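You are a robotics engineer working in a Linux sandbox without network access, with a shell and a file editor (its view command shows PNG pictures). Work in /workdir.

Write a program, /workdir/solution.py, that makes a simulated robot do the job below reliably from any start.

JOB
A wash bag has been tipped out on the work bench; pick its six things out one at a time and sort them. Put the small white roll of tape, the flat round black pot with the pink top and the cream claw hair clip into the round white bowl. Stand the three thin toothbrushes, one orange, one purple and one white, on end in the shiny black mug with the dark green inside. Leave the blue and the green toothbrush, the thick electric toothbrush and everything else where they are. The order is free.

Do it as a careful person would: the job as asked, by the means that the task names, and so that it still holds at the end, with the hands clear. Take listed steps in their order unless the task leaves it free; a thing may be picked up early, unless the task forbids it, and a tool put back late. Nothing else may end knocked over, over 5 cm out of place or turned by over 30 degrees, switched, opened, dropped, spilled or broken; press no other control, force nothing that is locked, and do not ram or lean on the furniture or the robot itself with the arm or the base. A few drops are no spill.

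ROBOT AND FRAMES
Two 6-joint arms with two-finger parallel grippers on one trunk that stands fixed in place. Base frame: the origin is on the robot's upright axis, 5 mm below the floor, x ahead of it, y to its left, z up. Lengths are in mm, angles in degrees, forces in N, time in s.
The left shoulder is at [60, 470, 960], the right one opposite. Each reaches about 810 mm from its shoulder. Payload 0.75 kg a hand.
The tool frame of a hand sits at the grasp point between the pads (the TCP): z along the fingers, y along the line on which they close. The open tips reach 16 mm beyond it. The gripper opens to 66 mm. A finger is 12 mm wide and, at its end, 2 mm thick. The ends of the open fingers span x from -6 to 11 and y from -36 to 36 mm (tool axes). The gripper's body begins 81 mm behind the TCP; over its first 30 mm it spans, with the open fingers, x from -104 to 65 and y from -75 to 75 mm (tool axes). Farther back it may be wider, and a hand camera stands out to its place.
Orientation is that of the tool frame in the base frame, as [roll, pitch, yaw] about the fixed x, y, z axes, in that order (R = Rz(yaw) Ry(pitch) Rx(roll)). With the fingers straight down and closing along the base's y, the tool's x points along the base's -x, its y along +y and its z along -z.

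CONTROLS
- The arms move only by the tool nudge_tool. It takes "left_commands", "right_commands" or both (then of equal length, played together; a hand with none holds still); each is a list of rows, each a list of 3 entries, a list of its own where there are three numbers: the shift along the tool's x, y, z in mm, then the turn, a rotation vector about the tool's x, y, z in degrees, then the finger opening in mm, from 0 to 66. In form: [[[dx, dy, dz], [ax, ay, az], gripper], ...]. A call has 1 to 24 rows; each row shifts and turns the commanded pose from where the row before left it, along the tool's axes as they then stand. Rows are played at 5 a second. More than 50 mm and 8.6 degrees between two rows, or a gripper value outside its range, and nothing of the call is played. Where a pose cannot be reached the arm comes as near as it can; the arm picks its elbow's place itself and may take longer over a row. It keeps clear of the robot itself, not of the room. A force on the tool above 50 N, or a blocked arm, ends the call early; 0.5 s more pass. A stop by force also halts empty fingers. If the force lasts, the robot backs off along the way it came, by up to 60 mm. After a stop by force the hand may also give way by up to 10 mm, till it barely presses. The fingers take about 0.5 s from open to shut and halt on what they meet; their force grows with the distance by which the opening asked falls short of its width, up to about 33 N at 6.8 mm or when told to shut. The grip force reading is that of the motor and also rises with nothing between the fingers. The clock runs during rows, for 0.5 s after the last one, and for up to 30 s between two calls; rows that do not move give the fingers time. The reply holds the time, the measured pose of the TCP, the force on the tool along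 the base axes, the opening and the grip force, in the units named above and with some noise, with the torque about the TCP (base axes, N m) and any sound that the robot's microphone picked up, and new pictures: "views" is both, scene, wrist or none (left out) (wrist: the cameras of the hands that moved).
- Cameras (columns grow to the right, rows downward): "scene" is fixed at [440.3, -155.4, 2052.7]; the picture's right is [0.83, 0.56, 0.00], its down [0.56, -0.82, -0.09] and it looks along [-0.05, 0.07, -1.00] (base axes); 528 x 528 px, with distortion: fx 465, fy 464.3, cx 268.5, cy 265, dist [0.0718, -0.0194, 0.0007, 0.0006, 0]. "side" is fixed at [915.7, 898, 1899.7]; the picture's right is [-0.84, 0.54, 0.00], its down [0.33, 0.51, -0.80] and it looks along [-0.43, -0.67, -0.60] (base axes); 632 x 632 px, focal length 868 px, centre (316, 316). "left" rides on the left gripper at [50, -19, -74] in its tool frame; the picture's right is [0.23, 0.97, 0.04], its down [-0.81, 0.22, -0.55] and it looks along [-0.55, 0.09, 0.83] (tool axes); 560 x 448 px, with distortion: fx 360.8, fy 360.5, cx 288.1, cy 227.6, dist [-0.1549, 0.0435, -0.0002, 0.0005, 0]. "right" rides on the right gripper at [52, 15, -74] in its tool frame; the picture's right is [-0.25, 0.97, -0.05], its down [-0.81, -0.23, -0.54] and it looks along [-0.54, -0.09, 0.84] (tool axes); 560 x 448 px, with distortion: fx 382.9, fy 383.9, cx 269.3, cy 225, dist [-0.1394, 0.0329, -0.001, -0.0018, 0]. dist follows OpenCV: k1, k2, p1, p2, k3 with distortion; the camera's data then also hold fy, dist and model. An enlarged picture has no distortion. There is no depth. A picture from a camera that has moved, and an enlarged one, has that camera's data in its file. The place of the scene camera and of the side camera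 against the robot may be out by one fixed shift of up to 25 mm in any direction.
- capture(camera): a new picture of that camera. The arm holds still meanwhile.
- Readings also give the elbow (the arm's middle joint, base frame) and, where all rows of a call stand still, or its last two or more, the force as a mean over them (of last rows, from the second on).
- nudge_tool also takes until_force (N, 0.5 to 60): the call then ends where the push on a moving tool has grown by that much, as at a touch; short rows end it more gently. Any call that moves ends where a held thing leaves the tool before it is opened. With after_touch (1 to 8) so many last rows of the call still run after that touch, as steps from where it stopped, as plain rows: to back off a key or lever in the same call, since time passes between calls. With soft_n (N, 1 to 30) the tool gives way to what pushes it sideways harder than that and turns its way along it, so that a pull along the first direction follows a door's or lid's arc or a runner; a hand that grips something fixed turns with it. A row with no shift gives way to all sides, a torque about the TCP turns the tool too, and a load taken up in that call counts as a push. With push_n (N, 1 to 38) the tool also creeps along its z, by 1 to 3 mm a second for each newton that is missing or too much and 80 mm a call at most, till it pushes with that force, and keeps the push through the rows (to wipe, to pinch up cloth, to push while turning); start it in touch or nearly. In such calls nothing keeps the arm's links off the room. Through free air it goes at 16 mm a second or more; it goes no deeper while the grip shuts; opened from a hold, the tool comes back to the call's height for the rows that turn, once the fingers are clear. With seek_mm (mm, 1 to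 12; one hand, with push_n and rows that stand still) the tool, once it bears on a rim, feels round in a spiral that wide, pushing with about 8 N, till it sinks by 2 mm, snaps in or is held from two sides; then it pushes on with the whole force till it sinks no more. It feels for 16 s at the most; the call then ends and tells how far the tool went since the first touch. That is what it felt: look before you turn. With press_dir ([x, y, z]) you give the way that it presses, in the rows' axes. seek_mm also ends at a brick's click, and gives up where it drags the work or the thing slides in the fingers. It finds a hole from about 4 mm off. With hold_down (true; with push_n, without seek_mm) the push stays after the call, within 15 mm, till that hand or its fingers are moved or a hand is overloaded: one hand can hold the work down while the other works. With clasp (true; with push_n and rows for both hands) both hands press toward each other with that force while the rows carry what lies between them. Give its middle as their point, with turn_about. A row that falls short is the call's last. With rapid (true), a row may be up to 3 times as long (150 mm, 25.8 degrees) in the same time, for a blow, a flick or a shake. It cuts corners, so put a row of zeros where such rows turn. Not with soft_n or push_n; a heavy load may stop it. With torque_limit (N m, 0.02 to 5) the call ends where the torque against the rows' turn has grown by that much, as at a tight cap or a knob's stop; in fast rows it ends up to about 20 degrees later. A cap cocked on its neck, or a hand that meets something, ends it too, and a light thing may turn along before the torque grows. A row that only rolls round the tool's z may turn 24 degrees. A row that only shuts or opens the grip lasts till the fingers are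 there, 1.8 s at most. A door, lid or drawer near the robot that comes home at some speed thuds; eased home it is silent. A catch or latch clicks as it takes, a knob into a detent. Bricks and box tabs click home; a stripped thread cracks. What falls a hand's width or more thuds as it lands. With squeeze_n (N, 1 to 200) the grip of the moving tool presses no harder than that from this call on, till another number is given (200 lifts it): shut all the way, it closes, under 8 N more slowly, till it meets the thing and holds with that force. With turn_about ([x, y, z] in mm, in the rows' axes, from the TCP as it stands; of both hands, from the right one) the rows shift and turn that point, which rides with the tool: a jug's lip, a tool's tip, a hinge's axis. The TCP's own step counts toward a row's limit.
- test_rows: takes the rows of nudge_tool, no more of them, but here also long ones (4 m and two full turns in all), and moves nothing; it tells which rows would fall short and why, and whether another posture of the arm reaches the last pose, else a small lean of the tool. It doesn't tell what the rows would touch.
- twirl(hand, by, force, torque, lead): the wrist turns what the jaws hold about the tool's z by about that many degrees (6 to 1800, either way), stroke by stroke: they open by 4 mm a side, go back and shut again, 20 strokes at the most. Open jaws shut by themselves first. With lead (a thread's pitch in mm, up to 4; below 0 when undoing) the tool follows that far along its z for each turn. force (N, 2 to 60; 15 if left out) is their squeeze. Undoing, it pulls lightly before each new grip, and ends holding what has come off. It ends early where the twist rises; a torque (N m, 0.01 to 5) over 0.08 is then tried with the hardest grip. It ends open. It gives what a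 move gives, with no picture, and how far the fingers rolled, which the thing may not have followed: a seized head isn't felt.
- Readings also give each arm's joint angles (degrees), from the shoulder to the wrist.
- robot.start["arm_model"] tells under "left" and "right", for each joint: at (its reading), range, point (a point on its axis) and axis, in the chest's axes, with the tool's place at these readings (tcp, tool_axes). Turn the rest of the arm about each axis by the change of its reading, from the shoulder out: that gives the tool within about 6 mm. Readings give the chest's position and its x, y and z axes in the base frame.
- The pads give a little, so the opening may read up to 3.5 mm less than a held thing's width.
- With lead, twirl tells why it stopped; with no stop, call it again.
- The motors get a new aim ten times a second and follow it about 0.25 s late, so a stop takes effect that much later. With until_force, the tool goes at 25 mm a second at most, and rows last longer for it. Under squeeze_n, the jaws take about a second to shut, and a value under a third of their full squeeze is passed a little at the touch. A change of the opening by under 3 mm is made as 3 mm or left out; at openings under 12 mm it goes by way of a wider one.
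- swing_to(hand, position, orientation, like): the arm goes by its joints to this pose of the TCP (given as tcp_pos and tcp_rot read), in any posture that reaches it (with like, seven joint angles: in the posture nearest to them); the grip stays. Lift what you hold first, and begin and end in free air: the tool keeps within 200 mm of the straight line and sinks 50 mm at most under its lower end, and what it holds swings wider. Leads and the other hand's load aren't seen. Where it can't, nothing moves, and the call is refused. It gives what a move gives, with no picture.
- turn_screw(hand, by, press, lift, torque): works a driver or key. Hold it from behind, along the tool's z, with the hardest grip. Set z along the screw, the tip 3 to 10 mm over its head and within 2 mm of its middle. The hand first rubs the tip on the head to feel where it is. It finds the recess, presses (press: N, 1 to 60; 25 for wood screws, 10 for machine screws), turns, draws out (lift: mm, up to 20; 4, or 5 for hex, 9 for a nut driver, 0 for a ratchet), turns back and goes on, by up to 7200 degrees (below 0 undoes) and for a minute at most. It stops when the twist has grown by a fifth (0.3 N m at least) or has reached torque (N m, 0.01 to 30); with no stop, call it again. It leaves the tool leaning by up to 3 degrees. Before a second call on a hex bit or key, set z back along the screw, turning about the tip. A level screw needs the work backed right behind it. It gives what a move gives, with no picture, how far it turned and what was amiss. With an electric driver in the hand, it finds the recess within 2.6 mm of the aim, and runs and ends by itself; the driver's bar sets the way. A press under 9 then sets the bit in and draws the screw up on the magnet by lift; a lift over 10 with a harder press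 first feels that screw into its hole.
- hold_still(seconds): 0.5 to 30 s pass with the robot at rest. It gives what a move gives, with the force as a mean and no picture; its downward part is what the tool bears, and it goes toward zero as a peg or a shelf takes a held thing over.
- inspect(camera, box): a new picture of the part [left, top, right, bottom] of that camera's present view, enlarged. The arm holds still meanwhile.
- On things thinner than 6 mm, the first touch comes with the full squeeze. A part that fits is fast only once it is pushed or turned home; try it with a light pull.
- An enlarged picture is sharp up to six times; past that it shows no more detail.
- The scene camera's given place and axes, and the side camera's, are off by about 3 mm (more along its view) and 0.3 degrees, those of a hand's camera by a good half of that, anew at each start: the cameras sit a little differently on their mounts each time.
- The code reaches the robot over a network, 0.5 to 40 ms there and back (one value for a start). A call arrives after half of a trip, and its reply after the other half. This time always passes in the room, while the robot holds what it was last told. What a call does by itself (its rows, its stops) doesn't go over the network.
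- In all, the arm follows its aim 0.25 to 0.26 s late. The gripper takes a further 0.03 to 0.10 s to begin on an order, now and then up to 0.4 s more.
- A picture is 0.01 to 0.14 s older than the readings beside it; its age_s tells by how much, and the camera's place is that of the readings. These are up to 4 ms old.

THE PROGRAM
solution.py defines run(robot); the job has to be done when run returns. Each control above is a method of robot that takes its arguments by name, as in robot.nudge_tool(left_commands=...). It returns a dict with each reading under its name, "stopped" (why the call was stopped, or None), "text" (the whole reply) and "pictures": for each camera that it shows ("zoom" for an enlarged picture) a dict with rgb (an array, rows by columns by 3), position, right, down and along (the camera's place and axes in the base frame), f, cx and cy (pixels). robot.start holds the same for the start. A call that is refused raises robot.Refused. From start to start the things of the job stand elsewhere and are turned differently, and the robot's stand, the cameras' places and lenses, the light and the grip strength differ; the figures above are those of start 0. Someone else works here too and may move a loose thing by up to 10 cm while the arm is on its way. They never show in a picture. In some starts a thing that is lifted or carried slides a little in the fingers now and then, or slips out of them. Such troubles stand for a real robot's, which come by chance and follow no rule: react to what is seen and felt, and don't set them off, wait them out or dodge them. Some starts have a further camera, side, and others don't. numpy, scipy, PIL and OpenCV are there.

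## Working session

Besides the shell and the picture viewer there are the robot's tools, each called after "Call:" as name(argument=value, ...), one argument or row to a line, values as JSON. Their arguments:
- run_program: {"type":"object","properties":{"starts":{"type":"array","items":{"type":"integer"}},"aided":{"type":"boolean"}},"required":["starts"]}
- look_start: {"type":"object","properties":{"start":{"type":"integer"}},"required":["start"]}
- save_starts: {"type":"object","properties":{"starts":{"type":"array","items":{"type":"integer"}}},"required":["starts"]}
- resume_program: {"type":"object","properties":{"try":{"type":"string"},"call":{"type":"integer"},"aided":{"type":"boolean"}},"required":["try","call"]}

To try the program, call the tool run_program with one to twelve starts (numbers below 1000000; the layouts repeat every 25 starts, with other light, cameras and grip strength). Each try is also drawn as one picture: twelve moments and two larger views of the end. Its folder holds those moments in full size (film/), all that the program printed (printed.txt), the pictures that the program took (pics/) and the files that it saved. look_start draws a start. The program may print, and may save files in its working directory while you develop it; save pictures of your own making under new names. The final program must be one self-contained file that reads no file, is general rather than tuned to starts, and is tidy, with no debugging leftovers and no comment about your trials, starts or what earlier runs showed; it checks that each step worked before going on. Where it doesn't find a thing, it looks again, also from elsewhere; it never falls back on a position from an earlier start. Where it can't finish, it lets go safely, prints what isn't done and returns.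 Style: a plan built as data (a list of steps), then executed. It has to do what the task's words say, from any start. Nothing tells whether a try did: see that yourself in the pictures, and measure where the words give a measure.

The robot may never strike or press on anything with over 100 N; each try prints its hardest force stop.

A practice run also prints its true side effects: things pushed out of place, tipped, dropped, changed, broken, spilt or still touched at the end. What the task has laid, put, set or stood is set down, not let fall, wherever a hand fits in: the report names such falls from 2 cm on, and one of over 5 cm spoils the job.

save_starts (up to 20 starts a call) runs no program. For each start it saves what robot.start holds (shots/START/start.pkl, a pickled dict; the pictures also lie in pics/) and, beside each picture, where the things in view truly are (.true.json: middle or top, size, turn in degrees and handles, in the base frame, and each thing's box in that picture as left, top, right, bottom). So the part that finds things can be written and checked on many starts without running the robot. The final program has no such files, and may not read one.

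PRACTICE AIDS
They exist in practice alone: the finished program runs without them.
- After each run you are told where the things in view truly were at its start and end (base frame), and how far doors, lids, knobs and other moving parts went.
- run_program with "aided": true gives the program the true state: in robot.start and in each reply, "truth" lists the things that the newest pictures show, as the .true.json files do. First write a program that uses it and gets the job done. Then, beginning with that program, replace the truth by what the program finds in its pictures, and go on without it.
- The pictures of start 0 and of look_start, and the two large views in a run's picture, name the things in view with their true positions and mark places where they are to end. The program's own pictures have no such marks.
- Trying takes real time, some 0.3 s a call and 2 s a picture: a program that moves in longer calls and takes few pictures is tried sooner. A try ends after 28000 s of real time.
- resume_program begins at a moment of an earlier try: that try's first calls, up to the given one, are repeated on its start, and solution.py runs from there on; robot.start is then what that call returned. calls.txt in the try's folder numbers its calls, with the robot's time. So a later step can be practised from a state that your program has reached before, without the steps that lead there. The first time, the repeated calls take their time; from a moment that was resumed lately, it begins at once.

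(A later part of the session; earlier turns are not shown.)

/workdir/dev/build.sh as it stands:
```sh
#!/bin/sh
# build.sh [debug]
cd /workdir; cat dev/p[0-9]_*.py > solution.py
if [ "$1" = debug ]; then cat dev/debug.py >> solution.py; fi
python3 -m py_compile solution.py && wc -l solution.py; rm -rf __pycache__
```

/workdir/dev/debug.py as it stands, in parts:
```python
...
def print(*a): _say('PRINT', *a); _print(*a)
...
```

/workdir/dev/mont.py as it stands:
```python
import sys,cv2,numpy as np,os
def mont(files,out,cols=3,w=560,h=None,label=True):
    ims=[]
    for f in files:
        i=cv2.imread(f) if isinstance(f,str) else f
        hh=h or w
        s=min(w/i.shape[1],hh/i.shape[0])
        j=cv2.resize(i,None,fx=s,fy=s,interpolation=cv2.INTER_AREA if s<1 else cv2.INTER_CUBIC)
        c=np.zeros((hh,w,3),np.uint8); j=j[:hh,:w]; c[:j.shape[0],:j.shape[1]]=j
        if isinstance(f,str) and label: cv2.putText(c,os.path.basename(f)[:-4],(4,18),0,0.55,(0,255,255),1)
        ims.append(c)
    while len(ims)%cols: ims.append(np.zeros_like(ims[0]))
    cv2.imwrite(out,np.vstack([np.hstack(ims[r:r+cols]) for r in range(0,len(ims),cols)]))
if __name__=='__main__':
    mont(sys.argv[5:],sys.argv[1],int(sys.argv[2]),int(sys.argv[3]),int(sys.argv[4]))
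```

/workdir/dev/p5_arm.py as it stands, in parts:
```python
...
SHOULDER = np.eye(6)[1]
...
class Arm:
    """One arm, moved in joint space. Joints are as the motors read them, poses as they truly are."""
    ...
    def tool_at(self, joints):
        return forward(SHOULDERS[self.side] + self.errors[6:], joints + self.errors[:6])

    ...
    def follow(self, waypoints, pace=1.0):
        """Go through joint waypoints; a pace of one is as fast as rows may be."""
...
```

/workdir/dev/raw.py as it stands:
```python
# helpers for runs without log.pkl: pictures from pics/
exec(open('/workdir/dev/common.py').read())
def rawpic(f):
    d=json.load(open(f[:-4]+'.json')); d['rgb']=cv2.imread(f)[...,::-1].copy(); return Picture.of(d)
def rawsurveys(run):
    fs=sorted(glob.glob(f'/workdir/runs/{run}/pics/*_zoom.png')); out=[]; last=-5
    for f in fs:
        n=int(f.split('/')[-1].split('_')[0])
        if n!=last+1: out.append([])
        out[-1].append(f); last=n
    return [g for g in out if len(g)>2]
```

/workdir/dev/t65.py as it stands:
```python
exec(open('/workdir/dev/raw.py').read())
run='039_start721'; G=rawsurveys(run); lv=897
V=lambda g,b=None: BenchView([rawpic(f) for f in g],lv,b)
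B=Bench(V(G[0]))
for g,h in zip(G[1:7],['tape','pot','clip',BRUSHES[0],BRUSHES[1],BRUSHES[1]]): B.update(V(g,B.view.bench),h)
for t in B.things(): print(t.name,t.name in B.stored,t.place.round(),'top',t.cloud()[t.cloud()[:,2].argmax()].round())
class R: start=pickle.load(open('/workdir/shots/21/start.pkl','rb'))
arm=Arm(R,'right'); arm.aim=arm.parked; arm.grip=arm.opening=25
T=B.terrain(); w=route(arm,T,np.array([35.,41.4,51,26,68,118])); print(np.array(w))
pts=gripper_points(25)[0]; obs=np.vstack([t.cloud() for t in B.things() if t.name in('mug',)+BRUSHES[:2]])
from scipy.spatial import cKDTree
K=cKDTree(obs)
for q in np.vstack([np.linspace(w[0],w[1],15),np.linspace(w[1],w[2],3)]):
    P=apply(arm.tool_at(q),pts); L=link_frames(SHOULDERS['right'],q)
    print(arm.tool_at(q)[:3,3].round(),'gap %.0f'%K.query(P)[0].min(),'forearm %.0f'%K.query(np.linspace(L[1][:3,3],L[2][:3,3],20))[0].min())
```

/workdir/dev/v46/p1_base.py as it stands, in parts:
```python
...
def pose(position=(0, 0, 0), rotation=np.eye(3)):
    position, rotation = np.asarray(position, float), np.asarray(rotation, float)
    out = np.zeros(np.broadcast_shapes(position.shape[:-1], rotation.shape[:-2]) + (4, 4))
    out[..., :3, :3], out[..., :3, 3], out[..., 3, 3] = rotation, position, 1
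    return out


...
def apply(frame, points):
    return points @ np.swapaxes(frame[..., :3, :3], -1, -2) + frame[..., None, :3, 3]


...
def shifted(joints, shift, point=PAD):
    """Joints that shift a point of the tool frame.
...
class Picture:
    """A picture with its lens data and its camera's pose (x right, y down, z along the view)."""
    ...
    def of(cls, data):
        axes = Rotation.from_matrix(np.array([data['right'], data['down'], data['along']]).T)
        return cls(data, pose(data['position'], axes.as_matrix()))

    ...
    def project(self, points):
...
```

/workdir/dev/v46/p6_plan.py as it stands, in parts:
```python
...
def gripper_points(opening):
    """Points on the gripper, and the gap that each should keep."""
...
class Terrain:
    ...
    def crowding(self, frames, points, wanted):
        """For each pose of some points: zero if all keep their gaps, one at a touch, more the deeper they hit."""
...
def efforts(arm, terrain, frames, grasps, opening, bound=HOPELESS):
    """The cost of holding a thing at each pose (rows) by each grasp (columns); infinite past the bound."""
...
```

Call:
resume_program(
  try="039_start721",
  call=194,
  aided=true,
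)

```text
start 721: the program ran to its end; ended at 303 s after 2 calls; force stops 0; side effects: none; picture: runs/044_start721/film.png
truly, at the start (base frame, mm): tape roll middle [465.0, -34.0, 912.0], turned 92.0 degrees; washing bowl middle [383.0, 155.0, 927.0], turned -82.0 degrees; gel pot middle [333.0, -34.0, 904.0], turned 19.0 degrees; hair clip middle [366.0, -210.0, 915.0], turned 146.0 degrees; toothbrush middle [513.0, -64.0, 902.0], turned 88.0 degrees; tooth mug middle [521.0, -298.0, 946.0], turned 80.0 degrees; toothbrush middle [479.0, -52.0, 902.0], turned 88.0 degrees; toothbrush middle [443.0, -66.0, 902.0], turned 94.0 degrees; fifth hair clip jaw middle [377.0, -199.0, 915.0], turned to -0.0 degrees (shut 0.0, open 45.0); cleaning cloth middle [403.0, 538.0, 897.0], its own corners [[502.0, 474.0, 897.0], [469.0, 632.0, 897.0], [310.0, 602.0, 897.0], [343.0, 443.0, 898.0]], 100% lying open; folded glasses middle [443.0, 723.0, 915.0], turned -98.0 degrees; comb middle [575.0, 339.0, 896.0], turned -116.0 degrees; water jug middle [653.0, 559.0, 957.0], turned 85.0 degrees; scarf ring middle [596.0, 671.0, 902.0], turned 92.0 degrees; saline bottle cap middle [690.0, -240.0, 1003.0], turned -56.0 degrees; battery drawer middle [473.0, 572.0, 757.0], slid to 0.0 (shut 0.0, open 340.0)
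truly, at the end (base frame, mm): tape roll middle [360.0, 153.0, 907.0], turned -62.0 degrees; washing bowl middle [381.0, 155.0, 927.0], turned -82.0 degrees; gel pot middle [354.0, 153.0, 925.0], turned -115.0 degrees; hair clip middle [406.0, 161.0, 924.0], turned 94.0 degrees; toothbrush middle [513.0, -64.0, 902.0], turned 88.0 degrees; tooth mug middle [520.0, -297.0, 946.0], turned 81.0 degrees; toothbrush middle [503.0, -285.0, 979.0], turned 125.0 degrees; toothbrush middle [515.0, -277.0, 979.0], turned 126.0 degrees; battery tester slider middle [632.0, -48.0, 924.0], slid to -0.0 (shut 0.0, open 14.0); battery tester middle [642.0, -9.0, 909.0], turned -132.0 degrees; rechargeable battery middle [600.0, 114.0, 905.0], turned -63.0 degrees; rechargeable battery middle [627.0, 128.0, 905.0], turned -63.0 degrees; battery tray middle [640.0, 135.0, 902.0], turned -63.0 degrees; rechargeable battery middle [654.0, 142.0, 905.0], turned -63.0 degrees; fifth hair clip jaw middle [403.0, 158.0, 909.0], turned to -0.0 degrees (shut 0.0, open 45.0); saline bottle middle [690.0, -240.0, 951.0], turned -56.0 degrees
truly, parts that move: fifth hair clip jaw turns from 0 (shut) to 45 (open) degrees: -0 at the start, -0 to -0 on the way, -0 at the end; battery drawer slides from 0 (shut) to 340 (open) mm: 0 at the start, 0 to 0 on the way, 0 at the end; second monday morning lid turns from 0 (shut) to 115 (open) degrees: -0 at the start, -0 to -0 on the way, -0 at the end; second tuesday morning lid turns from 0 (shut) to 115 (open) degrees: -0 at the start, -0 to -0 on the way, -0 at the end; second wednesday morning lid turns from 0 (shut) to 115 (open) degrees: -0 at the start, -0 to -0 on the way, -0 at the end; second thursday morning lid turns from 0 (shut) to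 115 (open) degrees: -0 at the start, -0 to -0 on the way, -0 at the end; battery tester slider slides from 0 (shut) to 14 (open) mm: -0 at the start, -0 to -0 on the way, -0 at the end
[515. -55. 968.] [('tooth mug', [520.0, -297.0, 946.0])] [[503.0, -285.0, 979.0], [515.0, -277.0, 979.0]]
```

```bash
cd /workdir && cat > solution.py <<'EOF'
import numpy as np
def run(robot):
    print(robot.start['text'])
    c = robot.capture(camera='scene')
    print([(t['name'], np.round(t['centre']).tolist()) for t in c['truth'] if t['name'] in ('tooth mug','toothbrush')])
EOF
```

```text
(no output)
```

Call:
resume_program(
  try="039_start721",
  call=195,
  aided=true,
)

```text
start 721: the program ran to its end; ended at 304 s after 1 calls; force stops 0; side effects: tooth mug was pushed out of place; picture: runs/045_start721/film.png
truly, at the start (base frame, mm): tape roll middle [465.0, -34.0, 912.0], turned 92.0 degrees; washing bowl middle [383.0, 155.0, 927.0], turned -82.0 degrees; gel pot middle [333.0, -34.0, 904.0], turned 19.0 degrees; hair clip middle [366.0, -210.0, 915.0], turned 146.0 degrees; toothbrush middle [513.0, -64.0, 902.0], turned 88.0 degrees; tooth mug middle [521.0, -298.0, 946.0], turned 80.0 degrees; toothbrush middle [479.0, -52.0, 902.0], turned 88.0 degrees; toothbrush middle [443.0, -66.0, 902.0], turned 94.0 degrees; fifth hair clip jaw middle [377.0, -199.0, 915.0], turned to -0.0 degrees (shut 0.0, open 45.0); cleaning cloth middle [403.0, 538.0, 897.0], its own corners [[502.0, 474.0, 897.0], [469.0, 632.0, 897.0], [310.0, 602.0, 897.0], [343.0, 443.0, 898.0]], 100% lying open; folded glasses middle [443.0, 723.0, 915.0], turned -98.0 degrees; comb middle [575.0, 339.0, 896.0], turned -116.0 degrees; water jug middle [653.0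, 559.0, 957.0], turned 85.0 degrees; scarf ring middle [596.0, 671.0, 902.0], turned 92.0 degrees; saline bottle cap middle [690.0, -240.0, 1003.0], turned -56.0 degrees; battery drawer middle [473.0, 572.0, 757.0], slid to 0.0 (shut 0.0, open 340.0)
truly, at the end (base frame, mm): tape roll middle [360.0, 153.0, 907.0], turned -62.0 degrees; washing bowl middle [381.0, 155.0, 927.0], turned -82.0 degrees; gel pot middle [354.0, 153.0, 925.0], turned -115.0 degrees; hair clip middle [406.0, 161.0, 924.0], turned 94.0 degrees; toothbrush middle [513.0, -64.0, 902.0], turned 88.0 degrees; tooth mug middle [560.0, -355.0, 946.0], turned 83.0 degrees; toothbrush middle [541.0, -353.0, 982.0], turned 136.0 degrees; toothbrush middle [554.0, -343.0, 983.0], turned 134.0 degrees; battery tester slider middle [632.0, -48.0, 924.0], slid to -0.0 (shut 0.0, open 14.0); battery tester middle [642.0, -9.0, 909.0], turned -132.0 degrees; rechargeable battery middle [600.0, 114.0, 905.0], turned -63.0 degrees; rechargeable battery middle [627.0, 128.0, 905.0], turned -63.0 degrees; battery tray middle [640.0, 135.0, 902.0], turned -63.0 degrees; saline bottle middle [690.0, -240.0, 951.0], turned -56.0 degrees; saline bottle cap middle [690.0, -240.0, 1003.0], turned -56.0 degrees; dental drawer middle [487.0, 80.0, 757.0], slid to 0.0 (shut 0.0, open 340.0)
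truly, parts that move: fifth hair clip jaw turns from 0 (shut) to 45 (open) degrees: -0 at the start, -0 to -0 on the way, -0 at the end; battery drawer slides from 0 (shut) to 340 (open) mm: 0 at the start, 0 to 0 on the way, 0 at the end; second monday morning lid turns from 0 (shut) to 115 (open) degrees: -0 at the start, -0 to -0 on the way, -0 at the end; second tuesday morning lid turns from 0 (shut) to 115 (open) degrees: -0 at the start, -0 to -0 on the way, -0 at the end; second wednesday morning lid turns from 0 (shut) to 115 (open) degrees: -0 at the start, -0 to -0 on the way, -0 at the end; second thursday morning lid turns from 0 (shut) to 115 (open) degrees: -0 at the start, -0 to -0 on the way, -0 at the end; battery tester slider slides from 0 (shut) to 14 (open) mm: -0 at the start, -0 to -0 on the way, -0 at the end; dental drawer slides from 0 (shut) to 340 (open) mm: 0 at the start, 0 to 0 on the way, 0 at the end
clock: 303.5
left_tcp_pos: [249.6, 557.1, 1157.2]
left_tcp_rot: [-179.7, 1.8, -155.3]
left_force: [9.9, 3.8, 7.6]
left_wrist_torque: [0.11, -0.37, -0.05]
left_opening: 65.9
left_gripper_force: 0.0
left_joint angles: [-24.9, -26.3, 0.0, 96.5, 0.3, 108.0, -0.2]
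left_elbow: [-11.9, 436.1, 1255.1]
right_tcp_pos: [513.6, -68.3, 958.8]
right_tcp_rot: [175.5, -26.4, 93.7]
right_force: [-0.5, -0.2, 4.8]
right_wrist_torque: [-0.09, 0.08, 0.05]
right_opening: 25.4
right_gripper_force: 0.1
right_joint angles: [35.2, 41.3, 0.0, 50.4, 20.9, 71.0, 118.7]
right_elbow: [257.9, -329.8, 1146.1]
right joints allow a turn about the tool's z of: [50.0, -290.0]
chest position: [-0.0, 0.1, 960.1]
chest axes: [[1.0, 0.0, 0.0], [0.0, 1.0, 0.0], [0.0, 0.0, 1.0]]
[('toothbrush', [513.0, -64.0, 902.0]), ('tooth mug', [560.0, -354.0, 946.0]), ('toothbrush', [542.0, -352.0, 983.0]), ('toothbrush', [555.0, -343.0, 983.0])]
```

```bash
cd /workdir && cat > dev/probe2.py <<'EOF'


def run(robot):
    arm = Arm(robot, 'right')
    arm.aim, arm.grip = arm.parked, 25
    hover = np.array([35.2, 41.3, 50.4, 20.9, 71, 118.7])
    high = hover - 16 * SHOULDER
    arm.follow([high])
    for q in list(np.linspace(high, hover, 9)):
        arm.follow([q])
        c = robot.capture(camera='scene')
        print(arm.reading[:3, 3].round(), [(t['name'][:9], np.round(t['centre']).tolist()) for t in c['truth'] if t['name'] in ('tooth mug',)],
              [np.round(t['centre']).tolist() for t in c['truth'] if t['name'] == 'toothbrush' and t['centre'][2] > 950])
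        try:
            P = Picture.of(robot.capture(camera='side')['pictures']['side'])
            u = P.project(np.array([510., -220, 1030]))
            robot.inspect(camera='side', box=[int(u[0] - 80), int(u[1] - 80), int(u[0] + 80), int(u[1] + 80)])
        except Exception as e:
            P = Picture.of(c['pictures']['scene'])
            u = P.project(np.array([510., -220, 1030]))
            robot.inspect(camera='scene', box=[int(u[0] - 70), int(u[1] - 70), int(u[0] + 70), int(u[1] + 70)])
EOF
cat dev/p[0-9]_*.py dev/probe2.py > solution.py
```

```text
(no output)
```

Call:
resume_program(
  try="039_start721",
  call=194,
  aided=true,
)

```text
start 721: the program ran to its end; ended at 302 s after 37 calls; force stops 0; side effects: toothbrush is still touched; picture: runs/046_start721/film.png
truly, at the start (base frame, mm): tape roll middle [465.0, -34.0, 912.0], turned 92.0 degrees; washing bowl middle [383.0, 155.0, 927.0], turned -82.0 degrees; gel pot middle [333.0, -34.0, 904.0], turned 19.0 degrees; hair clip middle [366.0, -210.0, 915.0], turned 146.0 degrees; toothbrush middle [513.0, -64.0, 902.0], turned 88.0 degrees; tooth mug middle [521.0, -298.0, 946.0], turned 80.0 degrees; toothbrush middle [479.0, -52.0, 902.0], turned 88.0 degrees; toothbrush middle [443.0, -66.0, 902.0], turned 94.0 degrees; fifth hair clip jaw middle [377.0, -199.0, 915.0], turned to -0.0 degrees (shut 0.0, open 45.0); cleaning cloth middle [403.0, 538.0, 897.0], its own corners [[502.0, 474.0, 897.0], [469.0, 632.0, 897.0], [310.0, 602.0, 897.0], [343.0, 443.0, 898.0]], 100% lying open; folded glasses middle [443.0, 723.0, 915.0], turned -98.0 degrees; comb middle [575.0, 339.0, 896.0], turned -116.0 degrees; water jug middle [653.0, 559.0, 957.0],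 turned 85.0 degrees; scarf ring middle [596.0, 671.0, 902.0], turned 92.0 degrees; saline bottle cap middle [690.0, -240.0, 1003.0], turned -56.0 degrees; battery drawer middle [473.0, 572.0, 757.0], slid to 0.0 (shut 0.0, open 340.0)
truly, at the end (base frame, mm): tape roll middle [360.0, 153.0, 907.0], turned -62.0 degrees; washing bowl middle [381.0, 155.0, 927.0], turned -82.0 degrees; gel pot middle [354.0, 153.0, 925.0], turned -115.0 degrees; hair clip middle [406.0, 161.0, 924.0], turned 94.0 degrees; toothbrush middle [513.0, -64.0, 902.0], turned 88.0 degrees; tooth mug middle [520.0, -294.0, 951.0], turned 80.0 degrees; toothbrush middle [500.0, -277.0, 981.0], turned 123.0 degrees; toothbrush middle [512.0, -269.0, 980.0], turned 124.0 degrees; battery tester slider middle [632.0, -48.0, 924.0], slid to -0.0 (shut 0.0, open 14.0); battery tester middle [642.0, -9.0, 909.0], turned -132.0 degrees; rechargeable battery middle [600.0, 114.0, 905.0], turned -63.0 degrees; rechargeable battery middle [627.0, 128.0, 905.0], turned -63.0 degrees; fifth hair clip jaw middle [403.0, 158.0, 909.0], turned to -0.0 degrees (shut 0.0, open 45.0); battery tray middle [640.0, 135.0, 902.0], turned -63.0 degrees; saline bottle cap middle [690.0, -240.0, 1003.0], turned -56.0 degrees; rechargeable battery middle [654.0, 142.0, 905.0], turned -63.0 degrees
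truly, parts that move: fifth hair clip jaw turns from 0 (shut) to 45 (open) degrees: -0 at the start, -0 to -0 on the way, -0 at the end; battery drawer slides from 0 (shut) to 340 (open) mm: 0 at the start, 0 to 0 on the way, 0 at the end; second monday morning lid turns from 0 (shut) to 115 (open) degrees: -0 at the start, -0 to -0 on the way, -0 at the end; second tuesday morning lid turns from 0 (shut) to 115 (open) degrees: -0 at the start, -0 to -0 on the way, -0 at the end; second wednesday morning lid turns from 0 (shut) to 115 (open) degrees: -0 at the start, -0 to -0 on the way, -0 at the end; second thursday morning lid turns from 0 (shut) to 115 (open) degrees: -0 at the start, -0 to -0 on the way, -0 at the end; battery tester slider slides from 0 (shut) to 14 (open) mm: -0 at the start, -0 to -0 on the way, -0 at the end; pill crusher lever turns from -75 (shut) to 0 (open) degrees: -75 at the start, -75 to -75 on the way, -75 at the end
[ 494.  -87. 1124.] [('tooth mug', [520.0, -297.0, 946.0])] [[503.0, -285.0, 979.0], [515.0, -277.0, 979.0]]
[ 500.  -82. 1105.] [('tooth mug', [520.0, -297.0, 946.0])] [[503.0, -285.0, 979.0], [515.0, -277.0, 979.0]]
[ 505.  -79. 1084.] [('tooth mug', [520.0, -297.0, 946.0])] [[503.0, -285.0, 979.0], [515.0, -277.0, 979.0]]
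[ 508.  -77. 1067.] [('tooth mug', [520.0, -297.0, 946.0])] [[503.0, -285.0, 979.0], [515.0, -277.0, 979.0]]
[ 511.  -75. 1049.] [('tooth mug', [520.0, -297.0, 946.0])] [[503.0, -285.0, 979.0], [515.0, -277.0, 979.0]]
[ 513.  -73. 1023.] [('tooth mug', [520.0, -297.0, 946.0])] [[503.0, -285.0, 979.0], [515.0, -277.0, 979.0]]
[ 512.  -70. 1013.] [('tooth mug', [521.0, -298.0, 947.0])] [[503.0, -285.0, 980.0], [515.0, -277.0, 979.0]]
[ 508.  -63. 1009.] [('tooth mug', [521.0, -296.0, 949.0])] [[502.0, -281.0, 980.0], [513.0, -273.0, 980.0]]
[ 505.  -56. 1006.] [('tooth mug', [520.0, -294.0, 951.0])] [[501.0, -277.0, 981.0], [512.0, -269.0, 980.0]]
```

```bash
cd /workdir; ls runs/046_start721/pics | grep zoom.png; python3 dev/mont.py /tmp/m.png 3 440 440 $(ls runs/046_start721/pics/*_zoom.png | sed -n '1p;3p;5p;6p;7p;9p')
```

```text
226_zoom.png
231_zoom.png
235_zoom.png
239_zoom.png
243_zoom.png
247_zoom.png
251_zoom.png
255_zoom.png
259_zoom.png
263_zoom.png
```

View /tmp/m.png

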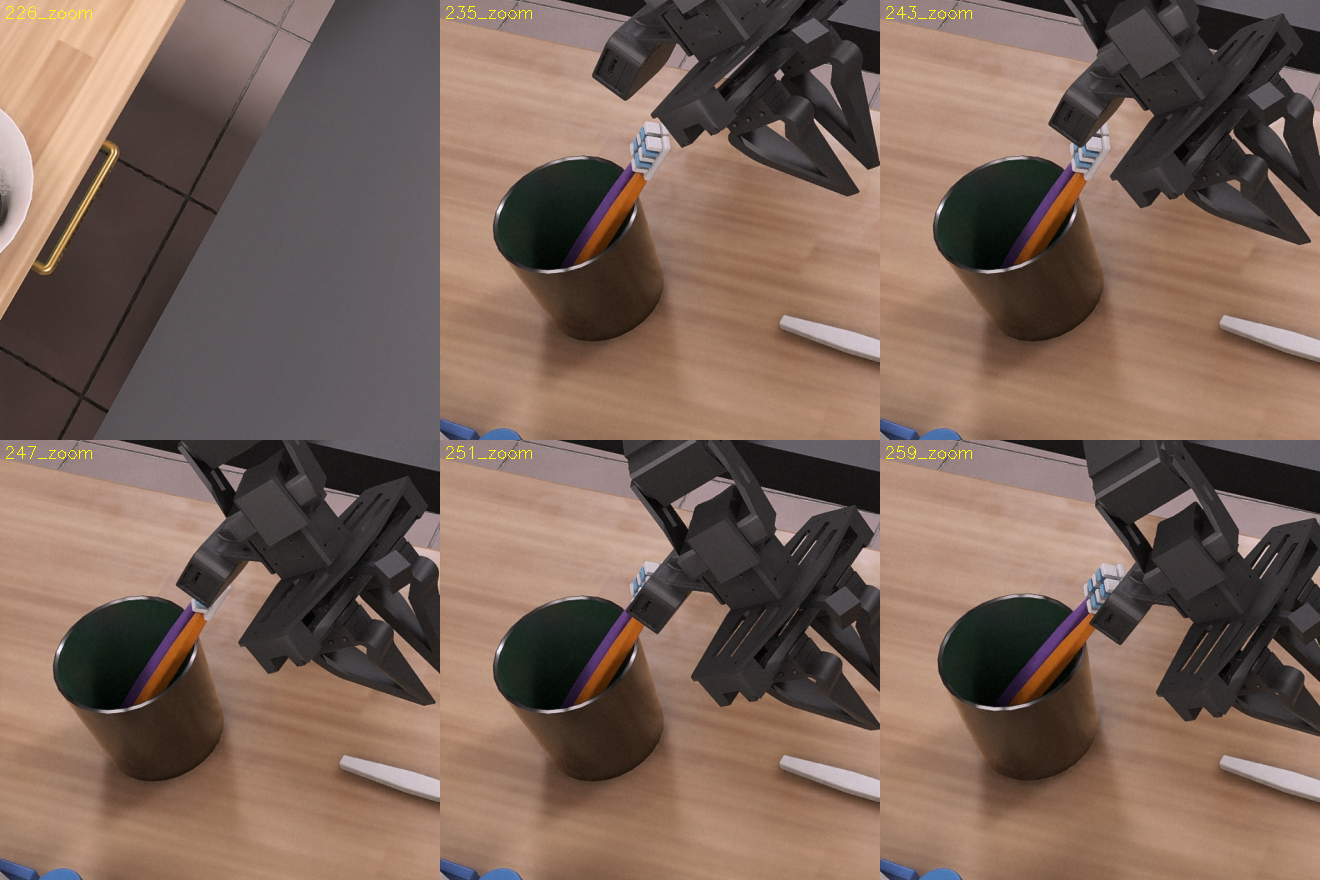

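```bash
cd /workdir && sh dev/build.sh && cat dev/common.py && sed -e 's/\[35.,41.4,51,26,68,118\]/[35.2,41.3,50.4,20.9,71,118.7]/' -e 's/w\[2\],3)/w[2],9)/' dev/t65.py > dev/t66.py && cat >> dev/t66.py <<'EOF'
q=shifted(w[2],-50*Z); print('grasp',q.round(1),arm.tool_at(q)[:3,3].round(),'gap %.0f'%K.query(apply(arm.tool_at(q),pts))[0].min(), efforts(arm,T,pose()[None],arm.tool_at(q)[None],25))
P,g=gripper_points(25)
for q in np.linspace(w[1],w[2],9): print(T.crowding(arm.tool_at(q)[None],P,g))
EOF
OMP_NUM_THREADS=1 python3 dev/t66.py
```

```text
1566 solution.py
import sys,pickle,glob,time,json
sys.path.insert(0,'/workdir/dev')
from mont import mont
for _f in sorted(glob.glob('/workdir/dev/p[0-9]_*.py')): exec(compile(open(_f).read(),_f,'exec'))
np.set_printoptions(suppress=True,precision=1,linewidth=200)
RUNS=[f'/workdir/runs/006_start{r}' for r in (1,2,6,13,16,20,24,36)]
def load(run):
    log=pickle.load(open(run+'/log.pkl','rb'))
    tiles=[Picture.of(r['pictures']['zoom']) for k,h,r in log if k=='zoom']
    zb=[t for t in log[0][2]['truth'] if t['name']=='toothbrush'][0]['foot_top_z'][0]
    return log,tiles,zb
def bgr(v): return np.clip(np.exp(v.logs)-8,0,255).astype(np.uint8)[...,::-1].copy()
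def rpose(r,h): return pose(r[h+'_tcp_pos'],Rotation.from_euler('xyz',r[h+'_tcp_rot'],degrees=True).as_matrix())
def loadlog(run):
    log=pickle.load(open(f'/workdir/runs/{run}/log.pkl','rb'))
    for n,k,r in log:
        for p in r['pictures'].values(): p['rgb']=cv2.imdecode(p['rgb'],1)
    return log
import re
def surveys(log):
    out=[];cur=[]
    for i,(n,k,r) in enumerate(log+[('x',0,0)]):
        if n=='inspect': cur.append(r)
        else:
            if len(cur)>2: out.append((i,cur))
            cur=[]
    return out
def truths(replies):
    out={}
    for r in replies:
        for t in r.get('truth') or []: out[(t['name'],tuple(t.get('centre',())))]=t
    return list(out.values())
bowl False [378. 159. 897.] top [458. 174. 964.]
mug False [ 522. -301.  897.] top [ 563. -323.  998.]
white toothbrush False [514. -62. 897.] top [521.   3. 912.]
tape True [378. 159. 901.] top [399. 159. 918.]
pot True [378. 159. 918.] top [378. 159. 937.]
clip True [378. 159. 937.] top [393. 148. 981.]
orange toothbrush True [ 501. -272.  982.] top [ 477. -253. 1072.]
purple toothbrush True [ 501. -272.  981.] top [ 477. -253. 1071.]
[[-25.  -27.   97.    0.  108.    0. ]
 [ 35.2  25.3  50.4  20.9  71.  118.7]
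 [ 35.2  41.3  50.4  20.9  71.  118.7]]
[ 246. -557. 1157.] gap 333 forearm 469
[ 280. -548. 1161.] gap 319 forearm 455
[ 314. -534. 1163.] gap 292 forearm 440
[ 347. -516. 1165.] gap 264 forearm 422
[ 378. -493. 1165.] gap 234 forearm 403
[ 407. -465. 1165.] gap 206 forearm 382
[ 433. -434. 1164.] gap 177 forearm 360
[ 457. -398. 1162.] gap 144 forearm 337
[ 476. -359. 1159.] gap 114 forearm 315
[ 491. -317. 1156.] gap 82 forearm 292
[ 502. -273. 1151.] gap 64 forearm 270
[ 508. -226. 1146.] gap 65 forearm 250
[ 509. -178. 1140.] gap 80 forearm 232
[ 504. -130. 1133.] gap 82 forearm 218
[ 495.  -81. 1125.] gap 65 forearm 209
[ 495.  -81. 1125.] gap 65 forearm 209
[ 499.  -78. 1105.] gap 51 forearm 194
[ 503.  -75. 1084.] gap 40 forearm 178
[ 506.  -73. 1064.] gap 33 forearm 163
[ 509.  -71. 1043.] gap 26 forearm 147
[ 511.  -70. 1022.] gap 24 forearm 133
[ 512.  -69. 1001.] gap 27 forearm 118
[513. -68. 980.] gap 30 forearm 104
[513. -68. 959.] gap 36 forearm 90
grasp [ 35.2  46.1  50.5  21.1  70.1 116.9] [514. -67. 909.] gap 36 [[4.4]]
[0.]
[0.]
[0.1]
[0.1]
[0.4]
[0.4]
[0.1]
[0.1]
[0.1]
```

```bash
cd /workdir && cat dev/p3_things.py
```

```text
# -------------------------------------------------------------------- things

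@dataclass(frozen=True)
class Hold:
    """Where a thing may be pinched, in its own frame."""
    x: float
    tip: float  # least height of any part of the fingers
    width: float
    play: float  # on each side, as the fingers come down
    cost: float = 0.0
    pad: float = 0.0  # least height of the point that pinches
    skew: float = 0.0  # degrees by which the closing fingers turn the thing


@dataclass(frozen=True)
class Shape:
    """A thing lying on one of its faces, with the origin in the middle of its underside.

    The pieces are (colour, corners); each is convex and spans two outlines with equally many corners.
    Round shapes have no yaws to tell apart.
    """
    pieces: list
    holds: tuple = ()
    yaws: range = ()


def drum(lower, upper):
    """A round piece between two (radius, height) rings."""
    count = max(48, int(2.5 * upper[0]))
    return np.array([circle(*lower, count), circle(*upper, count)])


def disc(radius, height):
    return drum((0, height), (radius, height))


def bar(*ends):
    """A piece along x between two (x, half width, bottom, top) sections."""
    return np.array([[[x, y, z] for y in np.linspace(-half, half, 5) for z in (low, high)]
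                     for x, half, low, high in ends])


def rib(x, half, *ends):
    """A 4 mm thick strip across x between two (y, z) points."""
    along = np.subtract(*ends)
    across = 2 * np.array([0, along[1], -along[0]]) / np.linalg.norm(along)
    return np.array([[np.r_[x + dx, end] + side * across for dx in (-half, 0, half) for side in (-1, 1)]
                     for end in ends])


def tipped(pieces, axis, degrees):
    """The same pieces rolled onto another face."""
    corners = apply(turn(axis, degrees), np.vstack([piece.reshape(-1, 3) for _, piece in pieces]))
    frame = pose(-corners.min(axis=0) - np.ptp(corners, axis=0) * (0.5, 0.5, 0)) @ turn(axis, degrees)
    return [(colour, apply(frame, piece)) for colour, piece in pieces]


def pot_shapes():
    body, holds = [('dark', disc(27.5, 0)), ('dark', drum((27.5, 0), (27.5, 17)))], (Hold(0, 3, 55, 7),)
    return [Shape(body + [(top, disc(22.5, 18.7))], holds) for top in ('pink', None)]


def tape_shapes():
    """One face shows the wide core, the other only a small hole."""
    roll = [('white', drum((21, 0), (20.5, 16.5))), ('white', disc(20.5, 16.5))]
    flat = [Shape(roll + [('hollow', disc(core, 16.5))], (Hold(0, 4, 42, 7), Hold(0, 8, 42, 7, 1))) for core in (10, 3)]
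    return flat + [Shape(tipped(roll, X, 90), (Hold(0, 18, 16.5, 9),), range(0, 180, 15))]


def brush_shape(colour):
    """The head points along x. Holds with little play are for crowded brushes, skew ones for far-off brushes."""
    sections = [(-92, 4, 1, 8), (-39, 7, 0, 9.5), (20, 6, 0, 9), (58, 2.7, 1, 6)]
    head = bar((60, 6, 0, 6), (92, 6, 0, 6)), bar((65, 5, 5, 15), (92, 5, 5, 15))
    pieces = [(colour, bar(*ends)) for ends in zip(sections, sections[1:])] + [('bristle', piece) for piece in head]
    holds = (Hold(-22, 2, 13.5, 6.5, 0.6), Hold(5, 2, 12.5, 6.5, 0.1), Hold(20, 2, 12, 6.5), Hold(32, 2, 10, 6.5, 0.4),
             Hold(-60, 2, 11.5, 4, 3), Hold(20, 2, 12, 3.5, 1.2), Hold(48, 1, 7, 4, 2.5), Hold(-80, 2, 9.5, 4, 5),
             Hold(-75, 2, 10, 7.5, 8, skew=-22), Hold(-75, 2, 10, 7.5, 8, skew=22))
    return Shape(pieces, holds, range(0, 360, 6))


def clip_shapes():
    """Held high on its wings, and over a tooth of each jaw: a fingertip between two teeth would jam."""
    half = [rib(0, 27.5, (1.2, 23.5), (5.8, 23.5)), rib(0, 13.5, (4, 24.5), (12, 38.5))]
    for x in (-21, -5, 11, 27):
        half += [rib(x, 2, (4, 22.5), (17, 14.5)), rib(x, 2, (17, 14.5), (-6.5, 2))]
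    pieces = [('cream', piece * (side, side, 1)) for piece in half for side in (-1, 1)]
    return [Shape(pieces, tuple(Hold(x, 20, 26, 15, pad=33) for x in (-7, 7)), range(0, 180, 15)),
            Shape(tipped(pieces, X, 102), (Hold(0, 6, 40, 8),), range(0, 360, 15)),
            Shape(tipped(pieces, X, 180), tuple(Hold(x, 16, 38, 9) for x in (-8, 8)), range(0, 180, 15)),
            Shape(tipped(pieces, Y, 135), (Hold(-4, 18, 38, 9),), range(0, 360, 15))]


BRUSHES = ('orange toothbrush', 'purple toothbrush', 'white toothbrush')
CONTAINERS = ('bowl', 'mug')
# The first shape of each thing is its usual one.
SHAPES = {
    'bowl': [Shape([('white', drum((46, 0), (75, 61.5)))])],
    'mug': [Shape([(None, drum((39, 0), (46.5, 100))), ('dark', drum((45, 100), (46.5, 100)))])],
    'pot': pot_shapes(),
    'tape': tape_shapes(),
    'orange toothbrush': [brush_shape('orange'), brush_shape('pale orange')],
    'purple toothbrush': [brush_shape('purple')],
    'white toothbrush': [brush_shape('white')],
    'clip': clip_shapes(),
}
SCALE_RANGE = (0.82, 1.22)
FLOOR = 4  # height of the bowl's and the mug's floor


@dataclass
class Thing:
    name: str
    shape: Shape
    frame: np.ndarray
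    scale: float = 1.0

    @property
    def place(self):
        return self.frame[:3, 3]

    @property
    def radius(self):
        return self.scale * max(piece[..., 0].max() for _, piece in self.shape.pieces)

    @property
    def height(self):
        return self.scale * max(piece[..., 2].max() for _, piece in self.shape.pieces)

    @property
    def colours(self):
        return {colour for colour, _ in self.shape.pieces if colour}

    def pieces(self):
        return [(colour, apply(self.frame, piece * self.scale)) for colour, piece in self.shape.pieces]

    def cloud(self, spacing=2):
        """Points along the edges of the pieces."""
        return np.vstack([np.linspace(*piece, int(np.abs(piece[1] - piece[0]).max() / spacing) + 2).reshape(-1, 3)
                          for _, piece in self.pieces()])

    def at(self, frame):
        return replace(self, frame=frame)

    def nudged(self, dx, dy, yaw=0.0, growth=0.0):
        frame = displaced(self.frame, np.array([dx, dy, 0, 0, 0, np.radians(yaw)]))
        return replace(self, frame=frame, scale=float(np.clip(self.scale + growth, *SCALE_RANGE)))


def resting(thing, level, others):
    """A round thing raised and tilted so that it rests as low as it can on a level and the others."""
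    foot = np.r_[thing.place[:2], level]
    support = np.vstack([circle(thing.radius)] + [other.cloud() - foot for other in others])
    support = support[np.hypot(*support[:, :2].T) < thing.radius + 1]
    slopes = np.transpose(combinations(*[np.linspace(-0.4, 0.4, 17)] * 2))
    heights = np.max(support[:, 2] - slopes @ support[:, :2].T, axis=1)
    best = np.argmin(heights + np.linalg.norm(slopes, axis=1))
    return thing.at(displaced(pose(foot), np.r_[heights[best] * Z, slopes[best, 1], -slopes[best, 0], 0]))


def standing(brush, mug, heading, back, aside, gap, spin):
    """Poses of a brush that stands in the mug and leans toward a heading, up to a gap from the rim.

    Its foot is set back and aside from the middle of the floor, and it is spun about itself.
    """
    reach = back + np.sqrt(np.maximum((mug.radius - 8 - gap) ** 2 - np.square(aside), 0))
    lean = np.degrees(np.arctan2(reach, mug.height - FLOOR))
    foot = pose(mug.place + FLOOR * Z) @ turn(Z, heading) @ pose(np.stack([-back, aside, 0 * back], axis=-1))
    return foot @ turn(Y, lean - 90) @ turn(X, spin) @ pose((brush.radius, 0, -4.5))


# ------------------------------------------------------------ finding things

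GOOD_LIKENESS, POOR_LIKENESS = 0.65, 0.4


def silhouette(view, thing, margin=0):
    """Where a thing shows in a view: the first cell of a window, and a mask for each colour."""
    pieces = [(colour, view.cells(piece.reshape(-1, 3))) for colour, piece in thing.pieces()]
    corners = np.vstack([cells for _, cells in pieces]).clip(-200, 1400)
    first = np.floor(corners.min(axis=0)).astype(int) - margin
    canvas = np.zeros(np.ceil(corners.max(axis=0)).astype(int) + margin + 1 - first, np.uint8)
    labels = {}
    for colour, cells in pieces:
        paint(canvas, cells - first, labels.setdefault(colour, len(labels) + 1))
    return first, {colour: canvas == label for colour, label in labels.items()}


def window(layer, first, shape):
    """A part of a layer, with zeros where it sticks out."""
    shift = np.float32([[1, 0, -first[1]], [0, 1, -first[0]]])
    return cv2.warpAffine(layer, shift, shape[::-1], flags=cv2.INTER_NEAREST)


def covered(view, things):
    canvas = np.zeros(view.seen.shape, np.uint8)
    for thing in things:
        for _, piece in thing.pieces():
            paint(canvas, view.cells(piece), 1)
    return canvas > 0


def contrast_kernel(mask):
    """Weights that compare a layer's mean on a mask with its mean just around it."""
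    halo = grown(mask, 8) & ~binary_fill_holes(grown(mask, 1))
    return (mask / max(mask.sum(), 1) - halo / max(halo.sum(), 1)).astype(np.float32)


class Finder:
    """Looks for things by their colours, in those cells of a bench view that aren't taken."""

    def __init__(self, view, taken):
        self.view, self.free = view, (view.bench & view.seen & ~taken).astype(np.float32)

    @cached_property
    def edges(self):
        return Edges(self.view)

    def likeness(self, thing):
        """From zero to one: how well a thing's colours show at its pose, and how freely it lies there.

        Any pale patch has the clip's colour, so its toothed outline has to show as well.
        """
        first, masks = silhouette(self.view, thing, margin=15)
        whole = np.any(list(masks.values()), axis=0)
        free = window(self.free, first, whole.shape)
        shares = [np.sum(window(self.view.colours[colour], first, whole.shape) * free * contrast_kernel(mask))
                  / max(free[mask].mean(), 0.7) for colour, mask in masks.items() if colour]
        if thing.name == 'clip':
            shares.append(ramp(self.edges.support(thing)[0], 0.5, 0.9))
        ground = window(self.view.ground, first, whole.shape)[grown(whole, 14) & ~grown(whole, 6)].mean()
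        usual = 1 if thing.shape is SHAPES[thing.name][0] else 0.85 - 0.25 * ramp(abs(thing.scale - 1.02), 0.14, 0.2)
        return usual * np.prod(np.maximum(shares, 0)) ** (1 / len(shares)) * ramp(ground, -0.2, 0.6)

    def cover(self, thing, toll=0.35):
        """The area of its own colours that a thing covers, less a toll on all its area."""
        first, masks = silhouette(self.view, thing)
        return sum((window(self.view.colours[colour], first, mask.shape)[mask] - toll)
                   @ window(self.free, first, mask.shape)[mask] for colour, mask in masks.items() if colour)

    def fitted(self, thing, scale):
        """The thing shifted, turned and, with no scale given, sized to cover its colours; with its likeness first."""
        thing, steps = replace(thing, scale=scale or thing.scale), np.array([3, 3, 4, 0 if scale else 0.05])
        for _ in range(2):
            thing = thing.nudged(*climb(lambda change: self.cover(thing.nudged(*change)), steps))
        return self.likeness(thing), thing

    def candidates(self, name, shape, count=4):
        """The likeliest rough poses of a thing anywhere on the bench."""
        def halved(image):
            return cv2.resize(image, None, fx=0.5, fy=0.5, interpolation=cv2.INTER_AREA)

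        model = Thing(name, shape, pose(np.r_[self.view.eye[:2], self.view.level]))
        trials = [model.nudged(0, 0, yaw) for yaw in shape.yaws]
        trials = trials or [model.nudged(0, 0, 0, growth) for growth in (-0.1, 0, 0.1)]
        layers = {colour: halved(self.view.colours[colour] * self.free) for colour in model.colours}
        scores = []
        for trial in trials:
            shares = [cv2.filter2D(layers[colour], -1, 4 * halved(contrast_kernel(mask)))
                      for colour, mask in silhouette(self.view, trial, margin=9)[1].items() if colour]
            scores.append(np.prod(np.maximum(shares, 0), axis=0))
        best, which = np.max(scores, axis=0) ** (1 / len(layers)), np.argmax(scores, axis=0)
        for _ in range(count):
            cell = np.unravel_index(best.argmax(), best.shape)
            if best[cell] > 0.2:
                place = self.view.point(np.multiply(cell, 2), model.height)
                yield trials[which[cell]].nudged(*(place - model.place)[:2])
            cv2.circle(best, (int(cell[1]), int(cell[0])), 12, 0, -1)

    def find(self, name, last, lenient):
        """A thing's likeness and the thing, where it last was or else anywhere; None if nothing is enough like it.

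        A lenient search also takes a poor likeness, and a thing that lies on an unusual face or in glare.
        """
        scale = last.scale if last and name in CONTAINERS else None
        if last:
            yaw = np.degrees(np.arctan2(last.frame[1, 0], last.frame[0, 0]))
            score, thing = self.fitted(last.at(pose(np.r_[last.place[:2], self.view.level]) @ turn(Z, yaw)), scale)
            if score > GOOD_LIKENESS:
                return score, thing
        shapes, least = (SHAPES[name], POOR_LIKENESS) if lenient else (SHAPES[name][:1], GOOD_LIKENESS)
        fits = [self.fitted(guess, scale) for shape in shapes for guess in self.candidates(name, shape)]
        return max(fits + [(least, None)], key=lambda fit: fit[0])

    def in_mug(self, brush, mug):
        """A brush as it leans in the mug."""
        stances = combinations(range(0, 360, 8), (0, 16, 30), (-16, -8, 0, 8, 16))
        return max(map(brush.at, standing(brush, mug, *stances, gap=0, spin=0)), key=lambda one: self.cover(one, 0.15))


def new_area(views, containers):
    """The area (mm2) in and just around a container's mouth that has changed between two views."""
    radius = int(containers[0].radius * 1.12) + (20 if containers[0].name == 'mug' else -15)
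    old, new = (blur(window(view.logs, view.cells(one.place + one.height * Z) - radius, (2 * radius,) * 2), 1)
                for view, one in zip(views, containers))
    new -= np.median((views[1].logs - views[0].logs)[views[0].wood][::9], axis=0)
    nearby = np.ones((7, 7))
    change = np.maximum(new - cv2.dilate(old, nearby), cv2.erode(old, nearby) - new).max(axis=-1)
    return np.sum((change > 0.12) & (np.hypot(*(np.indices(change.shape) - radius)) < radius))


class Edges:
    """Tells how much of a thing's outline runs along edges in a picture or view, whatever the colours."""

    def __init__(self, picture):
        self.picture, self.seen = picture, shrunk(picture.seen, 3).astype(np.float32)
        self.slopes = [np.ascontiguousarray(slope) for slope in np.gradient(blur(picture.logs, 1.0), axis=(0, 1))]

    def support(self, thing):
        """The share of the visible outline that lies on edges, and the share that is visible."""
        thing = replace(thing, shape=Shape([piece for piece in thing.shape.pieces if piece[0]]))
        first, masks = silhouette(self.picture, thing, margin=4)
        normal = np.gradient(blur(np.any(list(masks.values()), axis=0), 0.8))
        length = np.hypot(*normal)
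        on = length > 0.1
        visible = length[on] * window(self.seen, first, on.shape)[on] / (length.sum() + 1)
        across = sum(window(slope, first, on.shape)[on] * (part[on] / length[on])[:, None]
                     for slope, part in zip(self.slopes, normal))
        strength = np.square(across).sum(axis=-1)
        return (visible @ (strength / (strength + 0.03 ** 2)) + 1e-6) / (visible.sum() + 1e-6), visible.sum()

    def snapped(self, thing, reach):
        """The thing shifted by up to about that reach onto the edges."""
        def score(shift):
            return self.support(thing.nudged(*shift))[0] - 0.1 * np.sum(np.square(shift)) / reach ** 2

        steps = np.arange(-reach, reach + 0.1, 1.5)
        rough = max(np.transpose(combinations(steps, steps)), key=score)
        return thing.nudged(*(rough + climb(lambda change: score(rough + change), np.ones(2))))
```

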